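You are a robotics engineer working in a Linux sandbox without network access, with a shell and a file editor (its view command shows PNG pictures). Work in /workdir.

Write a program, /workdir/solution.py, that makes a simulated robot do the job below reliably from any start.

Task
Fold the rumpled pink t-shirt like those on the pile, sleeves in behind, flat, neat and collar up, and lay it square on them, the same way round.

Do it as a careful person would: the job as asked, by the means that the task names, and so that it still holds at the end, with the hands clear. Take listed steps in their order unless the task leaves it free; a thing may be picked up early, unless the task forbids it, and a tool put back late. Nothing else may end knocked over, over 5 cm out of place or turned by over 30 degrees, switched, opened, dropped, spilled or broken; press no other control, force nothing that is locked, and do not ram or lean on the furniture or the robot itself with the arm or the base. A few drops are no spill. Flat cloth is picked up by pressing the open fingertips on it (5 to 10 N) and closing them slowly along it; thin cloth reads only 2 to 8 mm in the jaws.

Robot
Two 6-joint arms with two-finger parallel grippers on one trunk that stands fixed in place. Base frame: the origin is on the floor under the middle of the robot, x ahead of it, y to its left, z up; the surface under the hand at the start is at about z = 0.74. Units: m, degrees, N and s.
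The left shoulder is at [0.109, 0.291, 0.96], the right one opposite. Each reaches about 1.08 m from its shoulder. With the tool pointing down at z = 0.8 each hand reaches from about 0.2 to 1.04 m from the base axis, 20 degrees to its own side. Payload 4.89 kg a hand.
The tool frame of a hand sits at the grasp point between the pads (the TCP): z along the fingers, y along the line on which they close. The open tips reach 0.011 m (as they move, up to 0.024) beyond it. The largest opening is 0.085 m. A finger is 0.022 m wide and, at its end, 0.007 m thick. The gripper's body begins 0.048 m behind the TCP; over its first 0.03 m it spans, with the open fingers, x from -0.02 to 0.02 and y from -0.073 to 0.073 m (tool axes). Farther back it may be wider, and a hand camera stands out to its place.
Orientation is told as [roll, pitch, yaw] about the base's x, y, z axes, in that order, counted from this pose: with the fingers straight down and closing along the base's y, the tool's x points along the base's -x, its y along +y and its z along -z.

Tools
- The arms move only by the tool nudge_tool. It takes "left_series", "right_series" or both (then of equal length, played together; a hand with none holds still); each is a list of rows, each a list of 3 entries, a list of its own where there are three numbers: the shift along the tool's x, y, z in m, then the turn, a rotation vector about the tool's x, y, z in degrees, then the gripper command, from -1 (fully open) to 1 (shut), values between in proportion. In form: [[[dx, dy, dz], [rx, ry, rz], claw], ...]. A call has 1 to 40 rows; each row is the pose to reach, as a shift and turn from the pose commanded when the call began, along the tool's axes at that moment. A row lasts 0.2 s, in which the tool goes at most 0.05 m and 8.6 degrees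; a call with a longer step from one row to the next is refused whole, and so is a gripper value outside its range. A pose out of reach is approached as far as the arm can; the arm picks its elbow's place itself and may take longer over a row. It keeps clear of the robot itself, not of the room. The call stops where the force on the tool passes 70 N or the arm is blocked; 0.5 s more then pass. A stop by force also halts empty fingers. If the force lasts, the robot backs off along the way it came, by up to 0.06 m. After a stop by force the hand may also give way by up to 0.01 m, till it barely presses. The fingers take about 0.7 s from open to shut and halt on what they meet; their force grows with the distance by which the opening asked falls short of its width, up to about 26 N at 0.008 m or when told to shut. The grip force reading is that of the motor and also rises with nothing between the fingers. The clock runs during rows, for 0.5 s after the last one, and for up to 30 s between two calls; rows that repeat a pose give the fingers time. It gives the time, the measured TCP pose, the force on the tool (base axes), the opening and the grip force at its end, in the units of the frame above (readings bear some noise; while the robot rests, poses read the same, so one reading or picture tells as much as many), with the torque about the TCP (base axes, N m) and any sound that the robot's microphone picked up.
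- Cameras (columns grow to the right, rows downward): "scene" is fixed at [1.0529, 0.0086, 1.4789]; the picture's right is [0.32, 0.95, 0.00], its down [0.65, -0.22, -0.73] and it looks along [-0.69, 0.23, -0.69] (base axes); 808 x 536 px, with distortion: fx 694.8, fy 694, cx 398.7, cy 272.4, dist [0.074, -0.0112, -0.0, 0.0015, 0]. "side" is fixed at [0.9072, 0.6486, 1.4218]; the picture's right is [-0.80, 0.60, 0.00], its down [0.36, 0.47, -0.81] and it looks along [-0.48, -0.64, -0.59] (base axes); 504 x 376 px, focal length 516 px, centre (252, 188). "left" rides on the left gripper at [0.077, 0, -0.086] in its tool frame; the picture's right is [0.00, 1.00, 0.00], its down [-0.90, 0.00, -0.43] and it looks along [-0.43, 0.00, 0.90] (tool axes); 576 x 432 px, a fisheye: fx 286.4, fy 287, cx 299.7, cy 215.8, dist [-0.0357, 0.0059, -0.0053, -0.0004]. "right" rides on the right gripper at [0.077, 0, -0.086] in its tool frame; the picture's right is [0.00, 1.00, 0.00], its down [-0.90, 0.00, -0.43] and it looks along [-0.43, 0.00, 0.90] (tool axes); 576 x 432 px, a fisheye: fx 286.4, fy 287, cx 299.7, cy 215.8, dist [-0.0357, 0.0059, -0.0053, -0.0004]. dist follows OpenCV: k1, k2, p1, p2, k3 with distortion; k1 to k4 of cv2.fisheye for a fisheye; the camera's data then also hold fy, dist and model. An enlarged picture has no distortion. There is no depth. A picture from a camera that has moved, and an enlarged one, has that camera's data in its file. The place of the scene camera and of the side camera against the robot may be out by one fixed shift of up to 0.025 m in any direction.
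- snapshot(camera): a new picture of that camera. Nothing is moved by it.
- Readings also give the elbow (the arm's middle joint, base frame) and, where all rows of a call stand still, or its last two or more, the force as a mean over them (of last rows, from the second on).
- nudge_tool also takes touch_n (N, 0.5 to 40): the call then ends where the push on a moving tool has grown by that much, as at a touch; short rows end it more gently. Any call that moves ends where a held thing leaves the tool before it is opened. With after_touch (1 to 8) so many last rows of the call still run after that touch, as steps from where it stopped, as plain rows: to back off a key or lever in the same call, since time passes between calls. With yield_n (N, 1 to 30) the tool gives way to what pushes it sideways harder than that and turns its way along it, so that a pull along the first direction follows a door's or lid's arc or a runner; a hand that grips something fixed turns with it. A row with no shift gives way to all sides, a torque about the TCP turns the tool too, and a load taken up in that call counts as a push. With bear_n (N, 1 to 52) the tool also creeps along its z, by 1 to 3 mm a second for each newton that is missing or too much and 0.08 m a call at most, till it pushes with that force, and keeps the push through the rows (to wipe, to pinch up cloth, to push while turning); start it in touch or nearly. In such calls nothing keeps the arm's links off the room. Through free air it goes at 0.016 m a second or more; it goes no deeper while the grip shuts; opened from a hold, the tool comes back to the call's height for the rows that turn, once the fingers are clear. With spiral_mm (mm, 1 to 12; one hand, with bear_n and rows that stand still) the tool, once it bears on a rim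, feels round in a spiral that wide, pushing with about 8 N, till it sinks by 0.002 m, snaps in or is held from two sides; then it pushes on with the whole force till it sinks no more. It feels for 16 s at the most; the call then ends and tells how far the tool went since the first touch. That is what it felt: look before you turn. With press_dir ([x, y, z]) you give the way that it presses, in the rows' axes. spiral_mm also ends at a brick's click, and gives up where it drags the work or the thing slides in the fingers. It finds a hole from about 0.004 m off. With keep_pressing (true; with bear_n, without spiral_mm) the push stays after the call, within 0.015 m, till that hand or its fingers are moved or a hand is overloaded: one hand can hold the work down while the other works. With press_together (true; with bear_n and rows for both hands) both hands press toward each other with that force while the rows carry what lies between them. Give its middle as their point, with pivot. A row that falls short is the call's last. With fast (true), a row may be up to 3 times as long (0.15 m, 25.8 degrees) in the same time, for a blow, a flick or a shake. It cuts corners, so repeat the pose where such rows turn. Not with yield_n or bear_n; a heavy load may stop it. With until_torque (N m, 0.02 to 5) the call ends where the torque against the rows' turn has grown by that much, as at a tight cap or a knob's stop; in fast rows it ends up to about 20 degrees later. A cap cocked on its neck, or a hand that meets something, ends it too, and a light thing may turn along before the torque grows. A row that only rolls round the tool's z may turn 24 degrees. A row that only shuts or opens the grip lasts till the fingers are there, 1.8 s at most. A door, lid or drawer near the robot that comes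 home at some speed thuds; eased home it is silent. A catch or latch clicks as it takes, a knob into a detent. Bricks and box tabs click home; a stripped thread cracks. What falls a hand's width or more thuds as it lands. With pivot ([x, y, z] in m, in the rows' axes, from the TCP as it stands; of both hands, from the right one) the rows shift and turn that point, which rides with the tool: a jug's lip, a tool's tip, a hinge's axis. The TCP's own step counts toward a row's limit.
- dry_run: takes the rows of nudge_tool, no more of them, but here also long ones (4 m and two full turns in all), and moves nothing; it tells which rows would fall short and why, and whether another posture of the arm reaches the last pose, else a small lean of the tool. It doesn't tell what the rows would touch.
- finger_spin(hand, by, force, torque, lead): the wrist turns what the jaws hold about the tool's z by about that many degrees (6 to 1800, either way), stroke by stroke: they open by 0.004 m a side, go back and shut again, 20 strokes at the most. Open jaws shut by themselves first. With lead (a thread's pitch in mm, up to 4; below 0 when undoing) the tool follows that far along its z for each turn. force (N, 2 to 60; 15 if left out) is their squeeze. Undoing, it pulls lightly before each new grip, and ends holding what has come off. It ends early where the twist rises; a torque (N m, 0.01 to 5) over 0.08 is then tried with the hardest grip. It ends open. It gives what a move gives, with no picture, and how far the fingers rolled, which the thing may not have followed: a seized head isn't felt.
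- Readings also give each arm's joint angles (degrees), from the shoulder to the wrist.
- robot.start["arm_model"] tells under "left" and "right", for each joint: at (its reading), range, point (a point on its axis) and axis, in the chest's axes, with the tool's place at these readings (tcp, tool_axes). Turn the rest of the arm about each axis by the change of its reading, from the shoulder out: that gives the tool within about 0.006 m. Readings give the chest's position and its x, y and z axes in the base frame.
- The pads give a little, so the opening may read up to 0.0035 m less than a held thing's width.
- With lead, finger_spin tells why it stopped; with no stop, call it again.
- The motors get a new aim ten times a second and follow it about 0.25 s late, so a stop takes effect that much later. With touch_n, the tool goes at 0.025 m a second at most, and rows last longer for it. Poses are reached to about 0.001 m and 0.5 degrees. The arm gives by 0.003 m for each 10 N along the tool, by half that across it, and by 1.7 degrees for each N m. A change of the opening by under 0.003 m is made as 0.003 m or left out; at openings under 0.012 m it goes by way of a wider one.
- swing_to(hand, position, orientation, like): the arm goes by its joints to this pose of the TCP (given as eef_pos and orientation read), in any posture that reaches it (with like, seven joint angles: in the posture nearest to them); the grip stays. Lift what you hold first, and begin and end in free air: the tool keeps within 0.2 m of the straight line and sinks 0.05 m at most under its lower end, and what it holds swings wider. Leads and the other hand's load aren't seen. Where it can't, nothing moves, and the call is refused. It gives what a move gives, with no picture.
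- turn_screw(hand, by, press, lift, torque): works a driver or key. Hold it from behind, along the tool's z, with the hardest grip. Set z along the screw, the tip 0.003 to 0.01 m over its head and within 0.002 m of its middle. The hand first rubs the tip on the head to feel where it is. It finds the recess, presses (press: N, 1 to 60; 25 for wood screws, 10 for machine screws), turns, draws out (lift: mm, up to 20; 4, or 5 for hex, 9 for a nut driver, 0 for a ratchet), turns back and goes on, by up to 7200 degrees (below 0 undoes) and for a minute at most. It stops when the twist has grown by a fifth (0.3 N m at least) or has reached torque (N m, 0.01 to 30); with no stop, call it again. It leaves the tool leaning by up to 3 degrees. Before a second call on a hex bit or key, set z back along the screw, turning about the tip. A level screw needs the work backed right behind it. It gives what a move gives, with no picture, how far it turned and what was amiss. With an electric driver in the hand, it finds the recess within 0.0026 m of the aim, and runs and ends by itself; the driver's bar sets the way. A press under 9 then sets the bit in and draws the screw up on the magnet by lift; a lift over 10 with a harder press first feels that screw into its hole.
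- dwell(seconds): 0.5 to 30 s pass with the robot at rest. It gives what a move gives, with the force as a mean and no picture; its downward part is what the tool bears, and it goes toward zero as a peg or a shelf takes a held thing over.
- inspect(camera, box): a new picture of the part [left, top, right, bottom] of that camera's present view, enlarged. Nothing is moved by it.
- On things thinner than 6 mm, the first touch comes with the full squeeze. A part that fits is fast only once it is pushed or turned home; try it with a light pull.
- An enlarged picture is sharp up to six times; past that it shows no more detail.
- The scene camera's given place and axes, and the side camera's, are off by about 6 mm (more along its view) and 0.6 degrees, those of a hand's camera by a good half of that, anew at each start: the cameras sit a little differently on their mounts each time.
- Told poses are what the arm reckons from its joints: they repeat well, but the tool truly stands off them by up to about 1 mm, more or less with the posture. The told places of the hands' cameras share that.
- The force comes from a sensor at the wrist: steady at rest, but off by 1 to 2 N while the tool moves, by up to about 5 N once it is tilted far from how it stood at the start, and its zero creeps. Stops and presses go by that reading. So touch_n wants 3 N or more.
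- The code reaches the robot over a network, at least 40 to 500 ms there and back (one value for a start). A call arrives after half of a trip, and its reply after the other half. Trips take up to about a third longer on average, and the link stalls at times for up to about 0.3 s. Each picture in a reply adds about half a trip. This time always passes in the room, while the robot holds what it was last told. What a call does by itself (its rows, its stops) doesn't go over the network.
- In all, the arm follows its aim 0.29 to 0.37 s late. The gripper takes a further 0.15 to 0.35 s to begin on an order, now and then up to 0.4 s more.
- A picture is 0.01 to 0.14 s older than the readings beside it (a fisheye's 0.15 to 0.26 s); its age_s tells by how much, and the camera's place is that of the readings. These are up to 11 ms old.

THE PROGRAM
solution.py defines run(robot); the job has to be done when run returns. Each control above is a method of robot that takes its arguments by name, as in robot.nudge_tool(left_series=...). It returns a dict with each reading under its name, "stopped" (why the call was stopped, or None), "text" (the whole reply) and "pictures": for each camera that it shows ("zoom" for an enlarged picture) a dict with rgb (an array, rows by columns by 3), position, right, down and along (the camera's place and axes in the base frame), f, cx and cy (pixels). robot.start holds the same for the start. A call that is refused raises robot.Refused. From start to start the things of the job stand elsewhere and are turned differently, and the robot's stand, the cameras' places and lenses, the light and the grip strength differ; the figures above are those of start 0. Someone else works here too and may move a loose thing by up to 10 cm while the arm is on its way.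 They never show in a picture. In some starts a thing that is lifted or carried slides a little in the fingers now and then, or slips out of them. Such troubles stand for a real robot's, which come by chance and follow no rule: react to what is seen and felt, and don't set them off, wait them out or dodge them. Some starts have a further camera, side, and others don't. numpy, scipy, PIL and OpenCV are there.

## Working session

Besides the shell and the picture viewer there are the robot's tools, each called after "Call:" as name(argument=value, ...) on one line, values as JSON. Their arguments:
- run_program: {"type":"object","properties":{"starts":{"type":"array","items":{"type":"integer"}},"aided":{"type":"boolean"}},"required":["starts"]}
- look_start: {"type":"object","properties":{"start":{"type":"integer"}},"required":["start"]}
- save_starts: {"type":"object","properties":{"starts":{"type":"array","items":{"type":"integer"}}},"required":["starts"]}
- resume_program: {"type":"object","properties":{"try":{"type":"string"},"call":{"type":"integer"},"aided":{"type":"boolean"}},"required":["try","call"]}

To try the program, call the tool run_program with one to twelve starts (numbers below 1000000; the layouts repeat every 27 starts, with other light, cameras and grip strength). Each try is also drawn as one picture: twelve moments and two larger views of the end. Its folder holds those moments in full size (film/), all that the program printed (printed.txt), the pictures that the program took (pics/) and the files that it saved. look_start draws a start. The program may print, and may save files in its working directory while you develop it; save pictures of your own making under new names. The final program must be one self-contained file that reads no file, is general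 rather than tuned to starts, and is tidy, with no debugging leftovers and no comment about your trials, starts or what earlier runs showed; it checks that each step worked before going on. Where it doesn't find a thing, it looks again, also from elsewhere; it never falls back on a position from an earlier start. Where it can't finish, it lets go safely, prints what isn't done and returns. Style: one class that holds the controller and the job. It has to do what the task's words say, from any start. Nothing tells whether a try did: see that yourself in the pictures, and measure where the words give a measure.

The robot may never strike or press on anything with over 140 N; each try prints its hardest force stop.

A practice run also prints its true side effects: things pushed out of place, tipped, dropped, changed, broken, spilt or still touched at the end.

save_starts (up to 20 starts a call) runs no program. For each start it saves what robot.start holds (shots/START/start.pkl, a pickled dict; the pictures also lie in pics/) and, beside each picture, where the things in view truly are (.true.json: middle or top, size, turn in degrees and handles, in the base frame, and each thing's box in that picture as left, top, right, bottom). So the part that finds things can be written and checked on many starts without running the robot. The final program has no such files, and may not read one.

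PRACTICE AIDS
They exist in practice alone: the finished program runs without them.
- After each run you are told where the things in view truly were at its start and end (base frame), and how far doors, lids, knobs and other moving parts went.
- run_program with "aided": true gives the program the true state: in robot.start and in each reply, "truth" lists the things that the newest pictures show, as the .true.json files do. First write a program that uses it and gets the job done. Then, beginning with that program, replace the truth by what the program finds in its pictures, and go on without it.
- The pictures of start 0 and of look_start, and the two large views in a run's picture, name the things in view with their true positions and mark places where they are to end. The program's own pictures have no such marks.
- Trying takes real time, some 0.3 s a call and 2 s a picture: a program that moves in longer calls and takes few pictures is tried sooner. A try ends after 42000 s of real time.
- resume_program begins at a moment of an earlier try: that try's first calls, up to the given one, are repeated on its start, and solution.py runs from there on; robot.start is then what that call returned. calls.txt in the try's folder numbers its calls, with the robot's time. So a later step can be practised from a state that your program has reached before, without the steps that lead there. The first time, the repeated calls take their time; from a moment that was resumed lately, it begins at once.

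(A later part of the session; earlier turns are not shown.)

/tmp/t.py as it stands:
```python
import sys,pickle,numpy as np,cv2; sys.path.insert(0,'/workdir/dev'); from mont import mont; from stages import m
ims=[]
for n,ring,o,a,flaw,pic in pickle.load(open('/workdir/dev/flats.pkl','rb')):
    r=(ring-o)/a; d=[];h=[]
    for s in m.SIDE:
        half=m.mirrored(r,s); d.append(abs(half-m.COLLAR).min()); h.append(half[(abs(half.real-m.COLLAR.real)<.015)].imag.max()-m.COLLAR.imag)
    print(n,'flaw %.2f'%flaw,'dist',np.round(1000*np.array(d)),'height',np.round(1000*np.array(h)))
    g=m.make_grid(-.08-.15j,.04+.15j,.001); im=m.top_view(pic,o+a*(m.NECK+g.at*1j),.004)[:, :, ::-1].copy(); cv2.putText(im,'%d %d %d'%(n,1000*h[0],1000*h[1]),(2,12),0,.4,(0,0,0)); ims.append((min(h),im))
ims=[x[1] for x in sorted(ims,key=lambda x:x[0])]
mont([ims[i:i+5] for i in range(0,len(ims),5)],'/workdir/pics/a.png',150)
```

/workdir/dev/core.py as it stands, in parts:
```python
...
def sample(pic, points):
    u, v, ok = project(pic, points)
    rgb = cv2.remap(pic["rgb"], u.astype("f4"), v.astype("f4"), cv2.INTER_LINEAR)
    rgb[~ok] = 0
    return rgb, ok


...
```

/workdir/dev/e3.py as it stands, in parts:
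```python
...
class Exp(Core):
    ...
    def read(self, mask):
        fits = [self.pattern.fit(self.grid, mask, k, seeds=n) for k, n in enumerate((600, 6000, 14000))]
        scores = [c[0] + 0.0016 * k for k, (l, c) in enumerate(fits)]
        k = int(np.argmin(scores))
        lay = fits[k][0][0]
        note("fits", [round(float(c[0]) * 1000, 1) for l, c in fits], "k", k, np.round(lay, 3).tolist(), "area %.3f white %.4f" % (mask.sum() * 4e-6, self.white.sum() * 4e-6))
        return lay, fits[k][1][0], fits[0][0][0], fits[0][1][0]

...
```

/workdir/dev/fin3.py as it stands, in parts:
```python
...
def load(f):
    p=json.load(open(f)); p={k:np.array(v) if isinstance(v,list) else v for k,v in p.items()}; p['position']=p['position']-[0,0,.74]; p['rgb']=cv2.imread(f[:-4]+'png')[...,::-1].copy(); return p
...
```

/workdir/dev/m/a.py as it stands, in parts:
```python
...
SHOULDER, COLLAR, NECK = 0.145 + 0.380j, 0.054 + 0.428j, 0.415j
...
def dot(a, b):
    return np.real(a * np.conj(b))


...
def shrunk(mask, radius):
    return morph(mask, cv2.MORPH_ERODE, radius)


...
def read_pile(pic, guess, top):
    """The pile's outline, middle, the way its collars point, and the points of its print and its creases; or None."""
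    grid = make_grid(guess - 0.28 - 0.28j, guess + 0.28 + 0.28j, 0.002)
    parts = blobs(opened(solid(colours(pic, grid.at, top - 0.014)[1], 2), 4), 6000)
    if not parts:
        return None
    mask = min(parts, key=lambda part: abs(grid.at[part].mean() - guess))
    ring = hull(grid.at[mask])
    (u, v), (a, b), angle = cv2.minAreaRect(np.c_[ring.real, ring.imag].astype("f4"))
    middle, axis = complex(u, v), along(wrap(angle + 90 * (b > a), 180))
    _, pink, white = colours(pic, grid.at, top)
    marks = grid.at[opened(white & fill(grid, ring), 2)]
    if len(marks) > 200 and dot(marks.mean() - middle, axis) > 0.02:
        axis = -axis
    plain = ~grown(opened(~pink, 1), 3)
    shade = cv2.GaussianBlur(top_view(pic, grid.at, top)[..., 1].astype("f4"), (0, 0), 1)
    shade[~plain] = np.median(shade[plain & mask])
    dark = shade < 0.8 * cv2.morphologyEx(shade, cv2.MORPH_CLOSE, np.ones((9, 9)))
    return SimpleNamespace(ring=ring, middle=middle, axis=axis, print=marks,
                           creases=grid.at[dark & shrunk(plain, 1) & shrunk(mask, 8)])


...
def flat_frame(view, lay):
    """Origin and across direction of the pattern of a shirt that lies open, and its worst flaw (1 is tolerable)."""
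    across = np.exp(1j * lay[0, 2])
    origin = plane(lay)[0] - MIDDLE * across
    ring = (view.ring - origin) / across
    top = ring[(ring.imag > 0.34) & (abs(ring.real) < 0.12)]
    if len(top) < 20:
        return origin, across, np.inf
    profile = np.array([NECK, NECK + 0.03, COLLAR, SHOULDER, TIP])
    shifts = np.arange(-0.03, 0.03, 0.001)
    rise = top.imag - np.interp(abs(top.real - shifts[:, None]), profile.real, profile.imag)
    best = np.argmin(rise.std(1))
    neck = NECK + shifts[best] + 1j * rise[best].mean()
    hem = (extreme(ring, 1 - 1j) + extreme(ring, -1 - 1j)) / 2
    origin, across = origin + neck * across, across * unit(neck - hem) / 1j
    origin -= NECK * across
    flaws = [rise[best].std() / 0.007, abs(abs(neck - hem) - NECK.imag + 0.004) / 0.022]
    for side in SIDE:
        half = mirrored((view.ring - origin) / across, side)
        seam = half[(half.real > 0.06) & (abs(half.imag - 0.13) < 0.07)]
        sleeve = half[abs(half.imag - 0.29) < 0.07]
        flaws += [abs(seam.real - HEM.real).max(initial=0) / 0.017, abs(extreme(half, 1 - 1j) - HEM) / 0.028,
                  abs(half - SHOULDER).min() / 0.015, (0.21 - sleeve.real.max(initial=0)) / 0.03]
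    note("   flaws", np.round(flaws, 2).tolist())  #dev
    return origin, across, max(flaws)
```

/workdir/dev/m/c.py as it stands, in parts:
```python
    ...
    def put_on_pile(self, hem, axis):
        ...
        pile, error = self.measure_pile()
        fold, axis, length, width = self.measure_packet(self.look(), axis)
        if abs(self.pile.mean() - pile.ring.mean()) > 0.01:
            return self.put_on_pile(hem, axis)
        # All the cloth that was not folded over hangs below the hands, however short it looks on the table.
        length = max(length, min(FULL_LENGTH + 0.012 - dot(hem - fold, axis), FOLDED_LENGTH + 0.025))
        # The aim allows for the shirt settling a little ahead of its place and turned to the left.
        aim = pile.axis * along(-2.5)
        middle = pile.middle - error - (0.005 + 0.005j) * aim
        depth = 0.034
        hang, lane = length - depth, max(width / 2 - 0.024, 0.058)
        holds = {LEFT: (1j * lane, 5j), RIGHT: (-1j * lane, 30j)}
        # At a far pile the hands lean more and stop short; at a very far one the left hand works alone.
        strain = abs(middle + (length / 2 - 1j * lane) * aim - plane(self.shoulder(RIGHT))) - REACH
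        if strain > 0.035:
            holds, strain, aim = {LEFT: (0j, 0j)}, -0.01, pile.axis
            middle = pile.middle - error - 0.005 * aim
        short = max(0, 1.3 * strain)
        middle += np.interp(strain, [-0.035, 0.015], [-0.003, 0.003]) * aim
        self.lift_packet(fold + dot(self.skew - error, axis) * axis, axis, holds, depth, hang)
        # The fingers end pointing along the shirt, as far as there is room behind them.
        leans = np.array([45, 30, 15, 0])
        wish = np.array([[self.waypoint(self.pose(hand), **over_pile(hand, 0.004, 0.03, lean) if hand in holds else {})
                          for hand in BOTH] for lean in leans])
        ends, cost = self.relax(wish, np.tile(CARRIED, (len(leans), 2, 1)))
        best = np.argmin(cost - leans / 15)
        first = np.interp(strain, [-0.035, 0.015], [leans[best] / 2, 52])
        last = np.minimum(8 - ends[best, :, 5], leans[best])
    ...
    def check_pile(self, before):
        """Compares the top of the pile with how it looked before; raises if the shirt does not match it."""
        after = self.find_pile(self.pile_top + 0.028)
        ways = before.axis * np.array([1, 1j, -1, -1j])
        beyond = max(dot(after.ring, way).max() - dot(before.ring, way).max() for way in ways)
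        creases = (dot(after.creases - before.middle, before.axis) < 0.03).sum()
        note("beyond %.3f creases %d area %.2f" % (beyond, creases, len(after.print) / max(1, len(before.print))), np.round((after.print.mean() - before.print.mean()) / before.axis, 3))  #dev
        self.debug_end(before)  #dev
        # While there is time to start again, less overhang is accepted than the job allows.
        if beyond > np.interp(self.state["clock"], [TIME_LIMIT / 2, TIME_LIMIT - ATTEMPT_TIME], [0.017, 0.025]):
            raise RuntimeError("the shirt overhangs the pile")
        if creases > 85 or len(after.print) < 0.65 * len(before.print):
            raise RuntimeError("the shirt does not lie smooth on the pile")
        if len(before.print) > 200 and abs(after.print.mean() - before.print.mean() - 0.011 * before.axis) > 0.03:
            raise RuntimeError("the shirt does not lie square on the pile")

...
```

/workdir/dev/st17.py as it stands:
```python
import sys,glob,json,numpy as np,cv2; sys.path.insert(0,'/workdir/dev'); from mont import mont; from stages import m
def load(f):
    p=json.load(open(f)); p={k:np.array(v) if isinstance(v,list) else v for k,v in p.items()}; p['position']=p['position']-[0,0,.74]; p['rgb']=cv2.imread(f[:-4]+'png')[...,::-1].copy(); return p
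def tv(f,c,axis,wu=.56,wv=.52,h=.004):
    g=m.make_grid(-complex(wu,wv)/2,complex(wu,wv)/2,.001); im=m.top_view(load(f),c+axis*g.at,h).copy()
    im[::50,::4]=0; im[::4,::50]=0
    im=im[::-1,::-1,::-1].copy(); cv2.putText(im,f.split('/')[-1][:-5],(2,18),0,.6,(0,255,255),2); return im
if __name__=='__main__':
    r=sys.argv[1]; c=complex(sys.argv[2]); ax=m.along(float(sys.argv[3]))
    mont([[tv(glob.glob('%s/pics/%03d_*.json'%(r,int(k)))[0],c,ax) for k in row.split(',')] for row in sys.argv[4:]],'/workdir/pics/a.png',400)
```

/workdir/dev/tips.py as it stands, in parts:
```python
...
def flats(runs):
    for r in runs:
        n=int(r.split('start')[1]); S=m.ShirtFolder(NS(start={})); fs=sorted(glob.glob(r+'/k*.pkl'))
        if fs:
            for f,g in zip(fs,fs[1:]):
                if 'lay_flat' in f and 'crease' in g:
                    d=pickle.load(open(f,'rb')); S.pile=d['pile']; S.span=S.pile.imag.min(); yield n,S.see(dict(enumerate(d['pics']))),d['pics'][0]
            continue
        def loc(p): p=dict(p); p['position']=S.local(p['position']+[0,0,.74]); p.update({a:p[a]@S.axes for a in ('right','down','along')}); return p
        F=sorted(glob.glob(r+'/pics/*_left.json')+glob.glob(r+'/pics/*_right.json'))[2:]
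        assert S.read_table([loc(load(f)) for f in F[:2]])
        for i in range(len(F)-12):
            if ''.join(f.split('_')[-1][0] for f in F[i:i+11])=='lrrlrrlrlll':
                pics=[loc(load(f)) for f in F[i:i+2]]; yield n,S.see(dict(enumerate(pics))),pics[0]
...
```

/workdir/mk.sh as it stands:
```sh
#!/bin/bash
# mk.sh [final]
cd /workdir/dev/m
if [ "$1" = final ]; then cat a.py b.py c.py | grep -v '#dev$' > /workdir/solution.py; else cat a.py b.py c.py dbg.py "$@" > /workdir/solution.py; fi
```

```bash
cd /workdir; cp -r dev/m dev/m018; python3 - <<'E'
import glob
def sub(a,b):
    hits=[f for f in ('dev/m/a.py','dev/m/b.py','dev/m/c.py') if a in open(f).read()]; assert len(hits)==1,(a,hits)
    s=open(hits[0]).read(); assert s.count(a)==1; open(hits[0],'w').write(s.replace(a,b))
sub('''                  abs(half - SHOULDER).min() / 0.015, (0.21 - sleeve.real.max(initial=0)) / 0.03]''',
'''                  abs(half - SHOULDER).min() / 0.015, abs(half - COLLAR).min() / 0.009,
                  (0.21 - sleeve.real.max(initial=0)) / 0.03]''')
sub('''    """The pile's outline, middle, the way its collars point, and the points of its print and its creases; or None."""
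''','''    """The pile's outline, middle, the way its collars point, and the points of its print, creases and deep shadows."""
    def darker(share):
        return shade < share * cv2.morphologyEx(shade, cv2.MORPH_CLOSE, np.ones((9, 9)))

''')
sub('''    shade[~plain] = np.median(shade[plain & mask])
    dark = shade < 0.8 * cv2.morphologyEx(shade, cv2.MORPH_CLOSE, np.ones((9, 9)))
    return SimpleNamespace(ring=ring, middle=middle, axis=axis, print=marks,
                           creases=grid.at[dark & shrunk(plain, 1) & shrunk(mask, 8)])''',
'''    shadows = grid.at[darker(0.65) & shrunk(mask, 3)]
    shade[~plain] = np.median(shade[plain & mask])
    return SimpleNamespace(ring=ring, middle=middle, axis=axis, print=marks, shadows=shadows,
                           creases=grid.at[darker(0.8) & shrunk(plain, 1) & shrunk(mask, 8)])''')
sub('''        creases = (dot(after.creases - before.middle, before.axis) < 0.03).sum()
''','''        # The collar's seams look like creases, so only deep shadows count at that end.
        creases = (dot(after.creases - before.middle, before.axis) < 0.03).sum()
        curls = (dot(after.shadows - before.middle, before.axis) > 0.04).sum()
''')
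sub('if creases > 85 or len(after.print)','if creases > 85 or curls > 25 or len(after.print)')
sub('middle = pile.middle - error - (0.005 + 0.005j) * aim','middle = pile.middle - error - (0.002 + 0.005j) * aim')
sub('middle = pile.middle - error - 0.005 * aim','middle = pile.middle - error - 0.002 * aim')
sub('''        middle += np.interp(strain, [-0.035, 0.015], [-0.003, 0.003]) * aim
''','')
E
./mk.sh final; diff dev/final_018.py solution.py; awk 'length>120' solution.py; python3 -m py_compile solution.py && echo ok
export OMP_NUM_THREADS=1 OPENBLAS_NUM_THREADS=1
cat > /tmp/t3.py <<'E'
import sys,pickle,numpy as np,cv2; sys.path.insert(0,'/workdir/dev'); from stages import m
for n,pb,pa,pc in pickle.load(open('/workdir/dev/finals.pkl','rb')):
    b=m.read_pile(pb,pc,.042); out=[]
    for top in (.062,.07,.078):
        a=m.read_pile(pa,pc,top); out.append(int((m.dot(a.shadows-b.middle,b.axis)>.04).sum()))
    print(n,'curls',out,'creases',int((m.dot(a.creases-b.middle,b.axis)<.03).sum()))
E
python3 /tmp/t3.py | paste - -
sed -i "s/if ''.join(f.split('_')\[-1\]\[0\] for f in F\[i:i+11\])=='lrrlrrlrlll':/if __import__('re').fullmatch('lr.lr.lrlll',''.join(f.split('_')[-1][0] for f in F[i:i+11])):/" dev/tips.py; python3 dev/tips.py runs/018_* runs/015_* runs/014_*; python3 /tmp/t.py | paste - -
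```

```text
256c256,259
<     """The pile's outline, middle, the way its collars point, and the points of its print and its creases; or None."""
---
>     """The pile's outline, middle, the way its collars point, and the points of its print, creases and deep shadows."""
>     def darker(share):
>         return shade < share * cv2.morphologyEx(shade, cv2.MORPH_CLOSE, np.ones((9, 9)))
> 
270a274
>     shadows = grid.at[darker(0.65) & shrunk(mask, 3)]
272,274c276,277
<     dark = shade < 0.8 * cv2.morphologyEx(shade, cv2.MORPH_CLOSE, np.ones((9, 9)))
<     return SimpleNamespace(ring=ring, middle=middle, axis=axis, print=marks,
<                            creases=grid.at[dark & shrunk(plain, 1) & shrunk(mask, 8)])
---
>     return SimpleNamespace(ring=ring, middle=middle, axis=axis, print=marks, shadows=shadows,
>                            creases=grid.at[darker(0.8) & shrunk(plain, 1) & shrunk(mask, 8)])
405c408,409
<                   abs(half - SHOULDER).min() / 0.015, (0.21 - sleeve.real.max(initial=0)) / 0.03]
---
>                   abs(half - SHOULDER).min() / 0.015, abs(half - COLLAR).min() / 0.009,
>                   (0.21 - sleeve.real.max(initial=0)) / 0.03]
1162c1166
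<         middle = pile.middle - error - (0.005 + 0.005j) * aim
---
>         middle = pile.middle - error - (0.002 + 0.005j) * aim
1170c1174
<             middle = pile.middle - error - 0.005 * aim
---
>             middle = pile.middle - error - 0.002 * aim
1172d1175
<         middle += np.interp(strain, [-0.035, 0.015], [-0.003, 0.003]) * aim
1216a1220
>         # The collar's seams look like creases, so only deep shadows count at that end.
1217a1222
>         curls = (dot(after.shadows - before.middle, before.axis) > 0.04).sum()
1221c1226
<         if creases > 85 or len(after.print) < 0.65 * len(before.print):
---
>         if creases > 85 or curls > 25 or len(after.print) < 0.65 * len(before.print):
ok
176716 curls [0, 0, 0] creases 0	275276 curls [0, 0, 0] creases 0
275497 curls [0, 0, 0] creases 0	294046 curls [135, 128, 129] creases 0
361413 curls [0, 0, 0] creases 18	395402 curls [0, 0, 0] creases 1
609145 curls [5, 5, 5] creases 1	635118 curls [0, 0, 0] creases 0
684266 curls [0, 0, 0] creases 0	912441 curls [0, 0, 0] creases 11
912441 curls [0, 0, 0] creases 10	917826 curls [0, 0, 0] creases 22
962755 curls [0, 0, 0] creases 0	13210 curls [0, 0, 0] creases 16
166684 curls [0, 0, 0] creases 0	18704 curls [0, 0, 0] creases 0
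220137 curls [0, 0, 0] creases 0	251551 curls [0, 0, 0] creases 0
38919 curls [0, 0, 0] creases 10	547623 curls [0, 0, 0] creases 0
58617 curls [0, 0, 0] creases 9	772750 curls [20, 20, 16] creases 0
844966 curls [0, 0, 0] creases 0	923235 curls [0, 0, 0] creases 0
958355 curls [0, 0, 0] creases 0	1081 curls [0, 0, 0] creases 0
12172 curls [1, 0, 0] creases 0	135016 curls [0, 0, 0] creases 0
2083 curls [0, 0, 0] creases 0	27003 curls [0, 0, 0] creases 0
3336 curls [0, 0, 0] creases 74	540008 curls [3, 2, 2] creases 0
5411 curls [0, 0, 0] creases 5	5411 curls [0, 0, 0] creases 0
63320 curls [0, 0, 0] creases 7	810050 curls [0, 0, 0] creases 0
9009 curls [0, 0, 0] creases 3	
176716 flaw 0.77 dist [3. 3.] height [-2.  5.]	275276 flaw 0.68 dist [5. 1.] height [-5.  4.]
275497 flaw 0.70 dist [3. 1.] height [-1.  1.]	294046 flaw 1.75 dist [16.  3.] height [-15.   5.]
361413 flaw 0.67 dist [3. 3.] height [-2.  2.]	395402 flaw 0.91 dist [2. 2.] height [-2.  2.]
609145 flaw 1.33 dist [12. 11.] height [-11. -10.]	635118 flaw 0.77 dist [6. 3.] height [-6.  1.]
684266 flaw 0.91 dist [3. 1.] height [-0.  3.]	912441 flaw 0.71 dist [2. 1.] height [1. 2.]
912441 flaw 0.66 dist [6. 1.] height [-1.  2.]	917826 flaw 1.05 dist [3. 3.] height [-3.  4.]
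962755 flaw 0.83 dist [2. 3.] height [-2.  1.]	13210 flaw 0.77 dist [4. 3.] height [-4.  6.]
166684 flaw 0.71 dist [3. 1.] height [-1.  3.]	18704 flaw 0.70 dist [3. 5.] height [-2. -1.]
220137 flaw 0.71 dist [4. 1.] height [-3.  5.]	251551 flaw 0.93 dist [2. 0.] height [-2.  4.]
38919 flaw 0.90 dist [1. 2.] height [1. 4.]	547623 flaw 1.51 dist [14.  2.] height [-11.   5.]
58617 flaw 0.85 dist [4. 3.] height [-2.  5.]	772750 flaw 1.35 dist [12.  4.] height [-7.  5.]
844966 flaw 0.72 dist [0. 2.] height [0. 2.]	923235 flaw 0.69 dist [4. 1.] height [-0.  1.]
958355 flaw 0.59 dist [1. 1.] height [-1.  0.]	1081 flaw 0.67 dist [3. 2.] height [-3.  1.]
12172 flaw 0.80 dist [5. 1.] height [-3.  2.]	135016 flaw 0.88 dist [3. 1.] height [-1.  2.]
2083 flaw 1.00 dist [2. 3.] height [3. 7.]	269973 flaw 0.88 dist [1. 0.] height [-1.  0.]
269973 flaw 0.94 dist [3. 2.] height [-3.  2.]	27003 flaw 0.82 dist [7. 1.] height [-2. -1.]
3336 flaw 0.76 dist [1. 2.] height [-1.  0.]	540008 flaw 1.01 dist [1. 1.] height [0. 1.]
5411 flaw 0.99 dist [9. 7.] height [-3. -6.]	5411 flaw 0.61 dist [5. 3.] height [-4.  5.]
63320 flaw 0.59 dist [4. 1.] height [-1.  2.]	810050 flaw 0.77 dist [3. 1.] height [-3.  4.]
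9009 flaw 0.83 dist [3. 2.] height [-3.  2.]	
```

```bash
cd /workdir; sed -i 's/curls > 25/curls > 15/' dev/m/c.py; sed -i "s/\"\"\"The pile's outline, middle, the way its collars point, and the points of its print, creases and deep shadows.\"\"\"/\"\"\"The pile's outline, its middle, the way its collars point, its print, creases and deep shadows; or None.\"\"\"/" dev/m/a.py; ./mk.sh final; cp solution.py dev/final_019.py; grep -n "curls\|deep shadows" solution.py; awk 'length>120' solution.py; python3 -m py_compile solution.py && echo ok
export OMP_NUM_THREADS=1 OPENBLAS_NUM_THREADS=1
(timeout 550 python3 dev/fake3.py $(seq 0 13) > /tmp/f1.txt 2>&1 &  timeout 550 python3 dev/fake3.py $(seq 14 26) > /tmp/f2.txt 2>&1; wait); cat /tmp/f1.txt /tmp/f2.txt | grep -v clock | sort | uniq -c
python3 -c "
import random
random.seed(1919)
L=random.sample([2,6,7,9,10,12,13,17,19,20,21,22,23,26,0,4,8],17)
S=[27*random.randint(100,36000)+l for l in L]; print(L); print(S[:12]); print(S[12:])"
```

```text
256:    """The pile's outline, its middle, the way its collars point, its print, creases and deep shadows; or None."""
1220:        # The collar's seams look like creases, so only deep shadows count at that end.
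1222:        curls = (dot(after.shadows - before.middle, before.axis) > 0.04).sum()
1226:        if creases > 85 or curls > 15 or len(after.print) < 0.65 * len(before.print):
ok
     27 The shirt lies folded on the pile.
[21, 9, 0, 13, 6, 17, 7, 8, 10, 22, 12, 19, 23, 26, 4, 2, 20]
[419979, 684729, 426546, 475834, 863034, 510344, 667123, 149669, 822511, 101488, 236181, 522577]
[651182, 616976, 535333, 196400, 427808]
```

Call:
run_program(starts=[419979,684729,426546,475834,863034,510344,667123,149669,822511,101488,236181,522577])

```text
start 419979: the program ran to its end; ended at 287 s after 134 calls; force stops 0; side effects: none; picture: runs/019_start419979/film.png
truly, at the start (base frame, m): pink t-shirt middle [0.684, 0.192, 0.77], its own corners (two of the hem, then the upper outer ends) [[0.652, 0.209, 0.741], [0.671, 0.265, 0.742], [0.646, 0.231, 0.763], [0.718, 0.186, 0.741]], the middle of its top edge [0.728, 0.249, 0.742], 21% lying open; folded pink t-shirt middle [0.728, 0.44, 0.771], turned -84.0 degrees; folded pink t-shirt middle [0.73, 0.435, 0.75], turned -87.0 degrees
truly, at the end (base frame, m): pink t-shirt middle [0.724, 0.442, 0.795], its own corners (two of the hem, then the upper outer ends) [[0.814, 0.488, 0.791], [0.793, 0.436, 0.789], [0.757, 0.464, 0.806], [0.747, 0.406, 0.791]], the middle of its top edge [0.84, 0.451, 0.782], 27% lying open; folded pink t-shirt middle [0.728, 0.44, 0.771], turned -84.0 degrees; folded pink t-shirt middle [0.73, 0.435, 0.75], turned -87.0 degrees; star pane middle [0.897, 0.547, 0.798], turned 90.0 degrees; moon pane middle [0.983, 0.547, 0.798], turned 90.0 degrees; house pane middle [0.897, 0.663, 0.798], turned 90.0 degrees; pane rack middle [0.94, 0.605, 0.751], turned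 90.0 degrees; tree pane middle [0.983, 0.663, 0.798], turned 90.0 degrees
The shirt lies folded on the pile.

start 684729: the program ran to its end; ended at 494 s after 240 calls; force stops 0; side effects: none; picture: runs/019_start684729/film.png
truly, at the start (base frame, m): pink t-shirt middle [0.446, -0.036, 0.77], its own corners (two of the hem, then the upper outer ends) [[0.414, -0.018, 0.741], [0.434, 0.037, 0.742], [0.408, 0.004, 0.763], [0.479, -0.042, 0.741]], the middle of its top edge [0.49, 0.02, 0.743], 21% lying open; star pane middle [0.647, 0.397, 0.798], turned 90.0 degrees; folded pink t-shirt middle [0.477, 0.326, 0.771], turned -85.0 degrees; moon pane middle [0.733, 0.397, 0.798], turned 90.0 degrees; folded pink t-shirt middle [0.479, 0.32, 0.75], turned -87.0 degrees; pane rack middle [0.69, 0.455, 0.751], turned 90.0 degrees; house pane middle [0.647, 0.513, 0.798], turned 90.0 degrees; tree pane middle [0.733, 0.513, 0.798], turned 90.0 degrees
truly, at the end (base frame, m): pink t-shirt middle [0.469, 0.326, 0.794], its own corners (two of the hem, then the upper outer ends) [[0.552, 0.384, 0.783], [0.549, 0.296, 0.785], [0.511, 0.367, 0.801], [0.501, 0.306, 0.793]], the middle of its top edge [0.596, 0.334, 0.781], 30% lying open; folded pink t-shirt middle [0.477, 0.328, 0.771], turned -85.0 degrees; folded pink t-shirt middle [0.479, 0.323, 0.75], turned -87.0 degrees; star pane middle [0.647, 0.397, 0.798], turned 90.0 degrees; moon pane middle [0.733, 0.397, 0.798], turned 90.0 degrees; house pane middle [0.647, 0.513, 0.798], turned 90.0 degrees; pane rack middle [0.69, 0.455, 0.751], turned 90.0 degrees; tree pane middle [0.733, 0.513, 0.798], turned 90.0 degrees
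Starting again, as the shirt overhangs the pile
The shirt lies folded on the pile.

start 426546: the program ran to its end; ended at 259 s after 117 calls; force stops 0; side effects: none; picture: runs/019_start426546/film.png
truly, at the start (base frame, m): pink t-shirt middle [0.562, 0.148, 0.77], its own corners (two of the hem, then the upper outer ends) [[0.533, 0.171, 0.741], [0.562, 0.222, 0.742], [0.531, 0.193, 0.763], [0.594, 0.137, 0.741]], the middle of its top edge [0.615, 0.196, 0.742], 21% lying open; folded pink t-shirt middle [0.6, 0.517, 0.771], turned -88.0 degrees; folded pink t-shirt middle [0.599, 0.509, 0.75], turned -91.0 degrees; star pane middle [0.797, 0.547, 0.798], turned 90.0 degrees; moon pane middle [0.883, 0.547, 0.798], turned 90.0 degrees; house pane middle [0.797, 0.663, 0.798], turned 90.0 degrees; pane rack middle [0.84, 0.605, 0.751], turned 90.0 degrees; tree pane middle [0.883, 0.663, 0.798], turned 90.0 degrees
truly, at the end (base frame, m): pink t-shirt middle [0.596, 0.519, 0.793], its own corners (two of the hem, then the upper outer ends) [[0.685, 0.557, 0.79], [0.677, 0.473, 0.79], [0.652, 0.577, 0.801], [0.616, 0.479, 0.789]], the middle of its top edge [0.717, 0.53, 0.78], 29% lying open; folded pink t-shirt middle [0.6, 0.517, 0.771], turned -88.0 degrees; folded pink t-shirt middle [0.599, 0.509, 0.75], turned -91.0 degrees; star pane middle [0.797, 0.547, 0.798], turned 90.0 degrees; house pane middle [0.797, 0.663, 0.798], turned 90.0 degrees; moon pane middle [0.883, 0.547, 0.798], turned 90.0 degrees; pane rack middle [0.84, 0.605, 0.751], turned 90.0 degrees; tree pane middle [0.883, 0.663, 0.798], turned 90.0 degrees
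The shirt lies folded on the pile.

start 475834: the program ran to its end; ended at 298 s after 134 calls; force stops 0; side effects: none; picture: runs/019_start475834/film.png
truly, at the start (base frame, m): pink t-shirt middle [0.617, 0.163, 0.77], its own corners (two of the hem, then the upper outer ends) [[0.587, 0.183, 0.741], [0.61, 0.237, 0.742], [0.582, 0.206, 0.763], [0.65, 0.155, 0.741]], the middle of its top edge [0.665, 0.217, 0.743], 21% lying open; folded pink t-shirt middle [0.665, 0.411, 0.771], turned -90.0 degrees; folded pink t-shirt middle [0.664, 0.401, 0.75], turned -93.0 degrees
truly, at the end (base frame, m): pink t-shirt middle [0.654, 0.41, 0.795], its own corners (two of the hem, then the upper outer ends) [[0.759, 0.443, 0.789], [0.755, 0.393, 0.787], [0.673, 0.422, 0.807], [0.666, 0.402, 0.787]], the middle of its top edge [0.762, 0.417, 0.787], 26% lying open; folded pink t-shirt middle [0.665, 0.411, 0.771], turned -90.0 degrees; folded pink t-shirt middle [0.664, 0.401, 0.75], turned -93.0 degrees; star pane middle [0.847, 0.497, 0.798], turned 90.0 degrees; moon pane middle [0.933, 0.497, 0.798], turned 90.0 degrees; house pane middle [0.847, 0.613, 0.798], turned 90.0 degrees; pane rack middle [0.89, 0.555, 0.751], turned 90.0 degrees; tree pane middle [0.933, 0.613, 0.798], turned 90.0 degrees
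The shirt lies folded on the pile.

start 863034: the program ran to its end; ended at 252 s after 116 calls; force stops 0; side effects: none; picture: runs/019_start863034/film.png
truly, at the start (base frame, m): pink t-shirt middle [0.663, -0.023, 0.77], its own corners (two of the hem, then the upper outer ends) [[0.628, -0.01, 0.741], [0.64, 0.047, 0.742], [0.62, 0.011, 0.763], [0.697, -0.024, 0.741]], the middle of its top edge [0.698, 0.039, 0.743], 21% lying open; folded pink t-shirt middle [0.624, 0.359, 0.771], turned -81.0 degrees; star pane middle [0.797, 0.397, 0.798], turned 90.0 degrees; folded pink t-shirt middle [0.626, 0.356, 0.75], turned -83.0 degrees; moon pane middle [0.883, 0.397, 0.798], turned 90.0 degrees; house pane middle [0.797, 0.513, 0.798], turned 90.0 degrees; pane rack middle [0.84, 0.455, 0.751], turned 90.0 degrees; tree pane middle [0.883, 0.513, 0.798], turned 90.0 degrees
truly, at the end (base frame, m): pink t-shirt middle [0.616, 0.353, 0.795], its own corners (two of the hem, then the upper outer ends) [[0.701, 0.41, 0.798], [0.687, 0.341, 0.794], [0.67, 0.364, 0.793], [0.65, 0.313, 0.798]], the middle of its top edge [0.736, 0.388, 0.78], 29% lying open; folded pink t-shirt middle [0.624, 0.359, 0.771], turned -81.0 degrees; folded pink t-shirt middle [0.626, 0.356, 0.75], turned -83.0 degrees; star pane middle [0.797, 0.397, 0.798], turned 90.0 degrees; house pane middle [0.797, 0.513, 0.798], turned 90.0 degrees; moon pane middle [0.883, 0.397, 0.798], turned 90.0 degrees; pane rack middle [0.84, 0.455, 0.751], turned 90.0 degrees; tree pane middle [0.883, 0.513, 0.798], turned 90.0 degrees
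The shirt lies folded on the pile.

start 510344: the program ran to its end; ended at 255 s after 116 calls; force stops 0; side effects: none; picture: runs/019_start510344/film.png
truly, at the start (base frame, m): pink t-shirt middle [0.634, -0.103, 0.77], its own corners (two of the hem, then the upper outer ends) [[0.597, -0.106, 0.741], [0.582, -0.05, 0.742], [0.58, -0.091, 0.763], [0.665, -0.089, 0.741]], the middle of its top edge [0.639, -0.031, 0.743], 21% lying open; folded pink t-shirt middle [0.657, 0.19, 0.771], turned -96.0 degrees; folded pink t-shirt middle [0.655, 0.177, 0.75], turned -99.0 degrees; star pane middle [0.847, 0.297, 0.798], turned 90.0 degrees
truly, at the end (base frame, m): pink t-shirt middle [0.647, 0.189, 0.795], its own corners (two of the hem, then the upper outer ends) [[0.748, 0.226, 0.791], [0.732, 0.141, 0.787], [0.675, 0.197, 0.799], [0.658, 0.186, 0.787]], the middle of its top edge [0.767, 0.173, 0.783], 29% lying open; folded pink t-shirt middle [0.657, 0.19, 0.771], turned -96.0 degrees; folded pink t-shirt middle [0.655, 0.177, 0.75], turned -99.0 degrees; star pane middle [0.847, 0.297, 0.798], turned 90.0 degrees; moon pane middle [0.933, 0.297, 0.798], turned 90.0 degrees; house pane middle [0.847, 0.413, 0.798], turned 90.0 degrees; pane rack middle [0.89, 0.355, 0.751], turned 90.0 degrees
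The shirt lies folded on the pile.

start 667123: the program ran to its end; ended at 308 s after 133 calls; force stops 0; side effects: none; picture: runs/019_start667123/film.png
truly, at the start (base frame, m): pink t-shirt middle [0.676, 0.039, 0.77], its own corners (two of the hem, then the upper outer ends) [[0.649, 0.064, 0.741], [0.681, 0.113, 0.742], [0.649, 0.086, 0.763], [0.707, 0.025, 0.741]], the middle of its top edge [0.732, 0.084, 0.743], 21% lying open; folded pink t-shirt middle [0.628, 0.336, 0.771], turned -88.0 degrees; folded pink t-shirt middle [0.627, 0.328, 0.75], turned -91.0 degrees; star pane middle [0.797, 0.447, 0.798], turned 90.0 degrees; house pane middle [0.797, 0.563, 0.798], turned 90.0 degrees; moon pane middle [0.883, 0.447, 0.798], turned 90.0 degrees; pane rack middle [0.84, 0.505, 0.751], turned 90.0 degrees; tree pane middle [0.883, 0.563, 0.798], turned 90.0 degrees
truly, at the end (base frame, m): pink t-shirt middle [0.624, 0.339, 0.794], its own corners (two of the hem, then the upper outer ends) [[0.723, 0.36, 0.787], [0.717, 0.262, 0.792], [0.658, 0.384, 0.801], [0.642, 0.309, 0.791]], the middle of its top edge [0.736, 0.346, 0.783], 28% lying open; folded pink t-shirt middle [0.628, 0.336, 0.771], turned -88.0 degrees; folded pink t-shirt middle [0.627, 0.328, 0.75], turned -91.0 degrees; star pane middle [0.797, 0.447, 0.798], turned 90.0 degrees; moon pane middle [0.883, 0.447, 0.798], turned 90.0 degrees; house pane middle [0.797, 0.563, 0.798], turned 90.0 degrees; pane rack middle [0.84, 0.505, 0.751], turned 90.0 degrees; tree pane middle [0.883, 0.563, 0.798], turned 90.0 degrees
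The shirt lies folded on the pile.

start 149669: the program ran to its end; ended at 303 s after 116 calls; force stops 0; side effects: none; picture: runs/019_start149669/film.png
truly, at the start (base frame, m): pink t-shirt middle [0.604, 0.138, 0.77], its own corners (two of the hem, then the upper outer ends) [[0.568, 0.135, 0.741], [0.552, 0.191, 0.742], [0.55, 0.15, 0.763], [0.635, 0.152, 0.741]], the middle of its top edge [0.608, 0.21, 0.742], 21% lying open; folded pink t-shirt middle [0.62, 0.515, 0.771], turned -88.0 degrees; folded pink t-shirt middle [0.619, 0.508, 0.75], turned -90.0 degrees; star pane middle [0.797, 0.547, 0.798], turned 90.0 degrees
truly, at the end (base frame, m): pink t-shirt middle [0.616, 0.506, 0.794], its own corners (two of the hem, then the upper outer ends) [[0.7, 0.53, 0.801], [0.706, 0.474, 0.785], [0.664, 0.537, 0.808], [0.65, 0.478, 0.796]], the middle of its top edge [0.734, 0.506, 0.782], 28% lying open; folded pink t-shirt middle [0.62, 0.515, 0.771], turned -88.0 degrees; star pane middle [0.797, 0.547, 0.798], turned 90.0 degrees; folded pink t-shirt middle [0.619, 0.508, 0.75], turned -90.0 degrees; house pane middle [0.797, 0.663, 0.798], turned 90.0 degrees; moon pane middle [0.883, 0.547, 0.798], turned 90.0 degrees; pane rack middle [0.84, 0.605, 0.751], turned 90.0 degrees; tree pane middle [0.883, 0.663, 0.798], turned 90.0 degrees
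The shirt lies folded on the pile.

start 822511: the program ran to its end; ended at 307 s after 134 calls; force stops 0; side effects: none; picture: runs/019_start822511/film.png
truly, at the start (base frame, m): pink t-shirt middle [0.751, 0.152, 0.77], its own corners (two of the hem, then the upper outer ends) [[0.715, 0.159, 0.741], [0.716, 0.218, 0.742], [0.702, 0.178, 0.763], [0.784, 0.157, 0.741]], the middle of its top edge [0.775, 0.22, 0.743], 21% lying open; folded pink t-shirt middle [0.728, 0.432, 0.771], turned -89.0 degrees; folded pink t-shirt middle [0.727, 0.424, 0.75], turned -92.0 degrees
truly, at the end (base frame, m): pink t-shirt middle [0.72, 0.427, 0.795], its own corners (two of the hem, then the upper outer ends) [[0.819, 0.47, 0.788], [0.799, 0.409, 0.79], [0.75, 0.432, 0.8], [0.744, 0.405, 0.79]], the middle of its top edge [0.836, 0.432, 0.783], 28% lying open; folded pink t-shirt middle [0.728, 0.432, 0.771], turned -89.0 degrees; folded pink t-shirt middle [0.727, 0.424, 0.75], turned -92.0 degrees; star pane middle [0.897, 0.547, 0.798], turned 90.0 degrees; moon pane middle [0.983, 0.547, 0.798], turned 90.0 degrees; house pane middle [0.897, 0.663, 0.798], turned 90.0 degrees; pane rack middle [0.94, 0.605, 0.751], turned 90.0 degrees; tree pane middle [0.983, 0.663, 0.798], turned 90.0 degrees
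The shirt lies folded on the pile.

start 101488: the program ran to its end; ended at 242 s after 115 calls; force stops 0; side effects: none; picture: runs/019_start101488/film.png
truly, at the start (base frame, m): pink t-shirt middle [0.332, 0.07, 0.77], its own corners (two of the hem, then the upper outer ends) [[0.298, 0.083, 0.741], [0.31, 0.141, 0.742], [0.29, 0.104, 0.763], [0.366, 0.069, 0.741]], the middle of its top edge [0.368, 0.132, 0.743], 21% lying open; star pane middle [0.547, 0.397, 0.798], turned 90.0 degrees; moon pane middle [0.633, 0.397, 0.798], turned 90.0 degrees; folded pink t-shirt middle [0.346, 0.346, 0.771], turned -90.0 degrees; folded pink t-shirt middle [0.345, 0.336, 0.75], turned -93.0 degrees; house pane middle [0.547, 0.513, 0.798], turned 90.0 degrees; pane rack middle [0.59, 0.455, 0.751], turned 90.0 degrees; tree pane middle [0.633, 0.513, 0.798], turned 90.0 degrees
truly, at the end (base frame, m): pink t-shirt middle [0.327, 0.349, 0.795], its own corners (two of the hem, then the upper outer ends) [[0.422, 0.366, 0.79], [0.41, 0.307, 0.786], [0.363, 0.397, 0.805], [0.34, 0.345, 0.786]], the middle of its top edge [0.45, 0.357, 0.783], 28% lying open; folded pink t-shirt middle [0.346, 0.346, 0.771], turned -90.0 degrees; folded pink t-shirt middle [0.345, 0.336, 0.75], turned -93.0 degrees; star pane middle [0.547, 0.397, 0.798], turned 90.0 degrees; house pane middle [0.547, 0.513, 0.798], turned 90.0 degrees; moon pane middle [0.633, 0.397, 0.798], turned 90.0 degrees; pane rack middle [0.59, 0.455, 0.751], turned 90.0 degrees; tree pane middle [0.633, 0.513, 0.798], turned 90.0 degrees
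The shirt lies folded on the pile.

start 236181: the program ran to its end; ended at 251 s after 116 calls; force stops 0; side effects: none; picture: runs/019_start236181/film.png
truly, at the start (base frame, m): pink t-shirt middle [0.602, 0.146, 0.77], its own corners (two of the hem, then the upper outer ends) [[0.566, 0.144, 0.741], [0.553, 0.201, 0.742], [0.549, 0.16, 0.763], [0.634, 0.159, 0.741]], the middle of its top edge [0.61, 0.218, 0.742], 21% lying open; folded pink t-shirt middle [0.615, 0.458, 0.771], turned -75.0 degrees; folded pink t-shirt middle [0.617, 0.456, 0.75], turned -78.0 degrees
truly, at the end (base frame, m): pink t-shirt middle [0.611, 0.456, 0.794], its own corners (two of the hem, then the upper outer ends) [[0.698, 0.515, 0.786], [0.676, 0.439, 0.793], [0.651, 0.516, 0.797], [0.656, 0.428, 0.796]], the middle of its top edge [0.732, 0.48, 0.783], 28% lying open; folded pink t-shirt middle [0.615, 0.458, 0.771], turned -75.0 degrees; folded pink t-shirt middle [0.617, 0.456, 0.75], turned -78.0 degrees; star pane middle [0.797, 0.547, 0.798], turned 90.0 degrees; moon pane middle [0.883, 0.547, 0.798], turned 90.0 degrees; house pane middle [0.797, 0.663, 0.798], turned 90.0 degrees; pane rack middle [0.84, 0.605, 0.751], turned 90.0 degrees
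The shirt lies folded on the pile.

start 522577: the program ran to its end; ended at 532 s after 227 calls; force stops 0; side effects: none; picture: runs/019_start522577/film.png
truly, at the start (base frame, m): pink t-shirt middle [0.637, 0.212, 0.77], its own corners (two of the hem, then the upper outer ends) [[0.602, 0.223, 0.741], [0.61, 0.281, 0.742], [0.592, 0.243, 0.763], [0.671, 0.212, 0.741]], the middle of its top edge [0.669, 0.276, 0.743], 21% lying open; folded pink t-shirt middle [0.652, 0.492, 0.771], turned -87.0 degrees; folded pink t-shirt middle [0.653, 0.485, 0.75], turned -89.0 degrees
truly, at the end (base frame, m): pink t-shirt middle [0.655, 0.492, 0.794], its own corners (two of the hem, then the upper outer ends) [[0.75, 0.536, 0.791], [0.739, 0.441, 0.788], [0.709, 0.533, 0.802], [0.678, 0.449, 0.796]], the middle of its top edge [0.766, 0.507, 0.782], 29% lying open; folded pink t-shirt middle [0.652, 0.492, 0.771], turned -87.0 degrees; folded pink t-shirt middle [0.653, 0.485, 0.75], turned -89.0 degrees; star pane middle [0.847, 0.547, 0.798], turned 90.0 degrees; house pane middle [0.847, 0.663, 0.798], turned 90.0 degrees; moon pane middle [0.933, 0.547, 0.798], turned 90.0 degrees; pane rack middle [0.89, 0.605, 0.751], turned 90.0 degrees; tree pane middle [0.933, 0.663, 0.798], turned 90.0 degrees
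Starting again, as the shirt overhangs the pile
The shirt lies folded on the pile.
```

```bash
cd /workdir; export OMP_NUM_THREADS=1 OPENBLAS_NUM_THREADS=1; python3 dev/roll2.py runs/019_* | sort -k4 -n; cp pics/a.png pics/strips019.png; python3 dev/fin3.py runs/019_*; cp pics/a.png pics/fin019.png
```

```text
13 475834 shift 3 far -1 | strip 436  packet 227  hem-fold 223  collar moved -14
22 101488 shift 4 far 2 | strip 431  packet 218  hem-fold 213  collar moved 0
17 510344 shift 5 far 3 | strip 430  packet 217  hem-fold 212  collar moved 1
 8 149669 shift 10 far 9 | strip 438  packet 226  hem-fold 211  collar moved 0
 7 667123 shift 11 far 3 | strip 424  packet 226  hem-fold 212  collar moved -15
10 822511 shift 11 far 5 | strip 429  packet 227  hem-fold 206  collar moved -4
 9 684729 shift 14 far 18 | strip 428  packet 221  hem-fold 207  collar moved 0
 9 684729 shift 15 far 12 | strip 431  packet 225  hem-fold 204  collar moved 1
19 522577 shift 15 far 13 | strip 427  packet 222  hem-fold 210  collar moved -6
 6 863034 shift 16 far 12 | strip 428  packet 219  hem-fold 208  collar moved 0
12 236181 shift 16 far 17 | strip 430  packet 221  hem-fold 212  collar moved -2
21 419979 shift 17 far 8 | strip 426  packet 216  hem-fold 213  collar moved -2
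 0 426546 shift 20 far 16 | strip 441  packet 225  hem-fold 216  collar moved 0
19 522577 shift 22 far 9 | strip 437  packet 223  hem-fold 218  collar moved -3
101488 beyond far/left/near/right [2, 0, 10, -4] print shift (4+6j)
149669 beyond far/left/near/right [9, -6, 1, 16] print shift (10-9j)
236181 beyond far/left/near/right [18, -6, 3, 8] print shift (17+2j)
419979 beyond far/left/near/right [9, -3, -2, -1] print shift (18-11j)
426546 beyond far/left/near/right [16, 4, -2, 4] print shift (21+2j)
475834 beyond far/left/near/right [-2, 8, 0, -2] print shift (4-6j)
510344 beyond far/left/near/right [3, 1, 4, 8] print shift (6-3j)
522577 beyond far/left/near/right [14, 23, -4, 7] print shift (16+13j)
522577 beyond far/left/near/right [10, 4, -4, 8] print shift (22+10j)
667123 beyond far/left/near/right [4, 4, -4, 8] print shift (12+7j)
684729 beyond far/left/near/right [19, 0, 1, 5] print shift (15+1j)
684729 beyond far/left/near/right [13, -1, 4, 13] print shift (16-7j)
822511 beyond far/left/near/right [6, -4, 2, 8] print shift (11-6j)
863034 beyond far/left/near/right [13, -3, 4, 1] print shift (16-4j)
```

```bash
cd /workdir && cmp solution.py dev/final_019.py && echo same && ls runs | tail -30 && wc -l solution.py && ls -la pics/fin019.png
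```

```text
same
017_start501278
017_start797114
017_start83871
017_start932220
017_start952894
017_start970567
018_start176716
018_start275276
018_start275497
018_start294046
018_start361413
018_start395402
018_start609145
018_start635118
018_start684266
018_start912441
018_start917826
018_start962755
019_start101488
019_start149669
019_start236181
019_start419979
019_start426546
019_start475834
019_start510344
019_start522577
019_start667123
019_start684729
019_start822511
019_start863034
1273 solution.py
-rw-r--r-- 1 agent agent 2306865 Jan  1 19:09 pics/fin019.png
```

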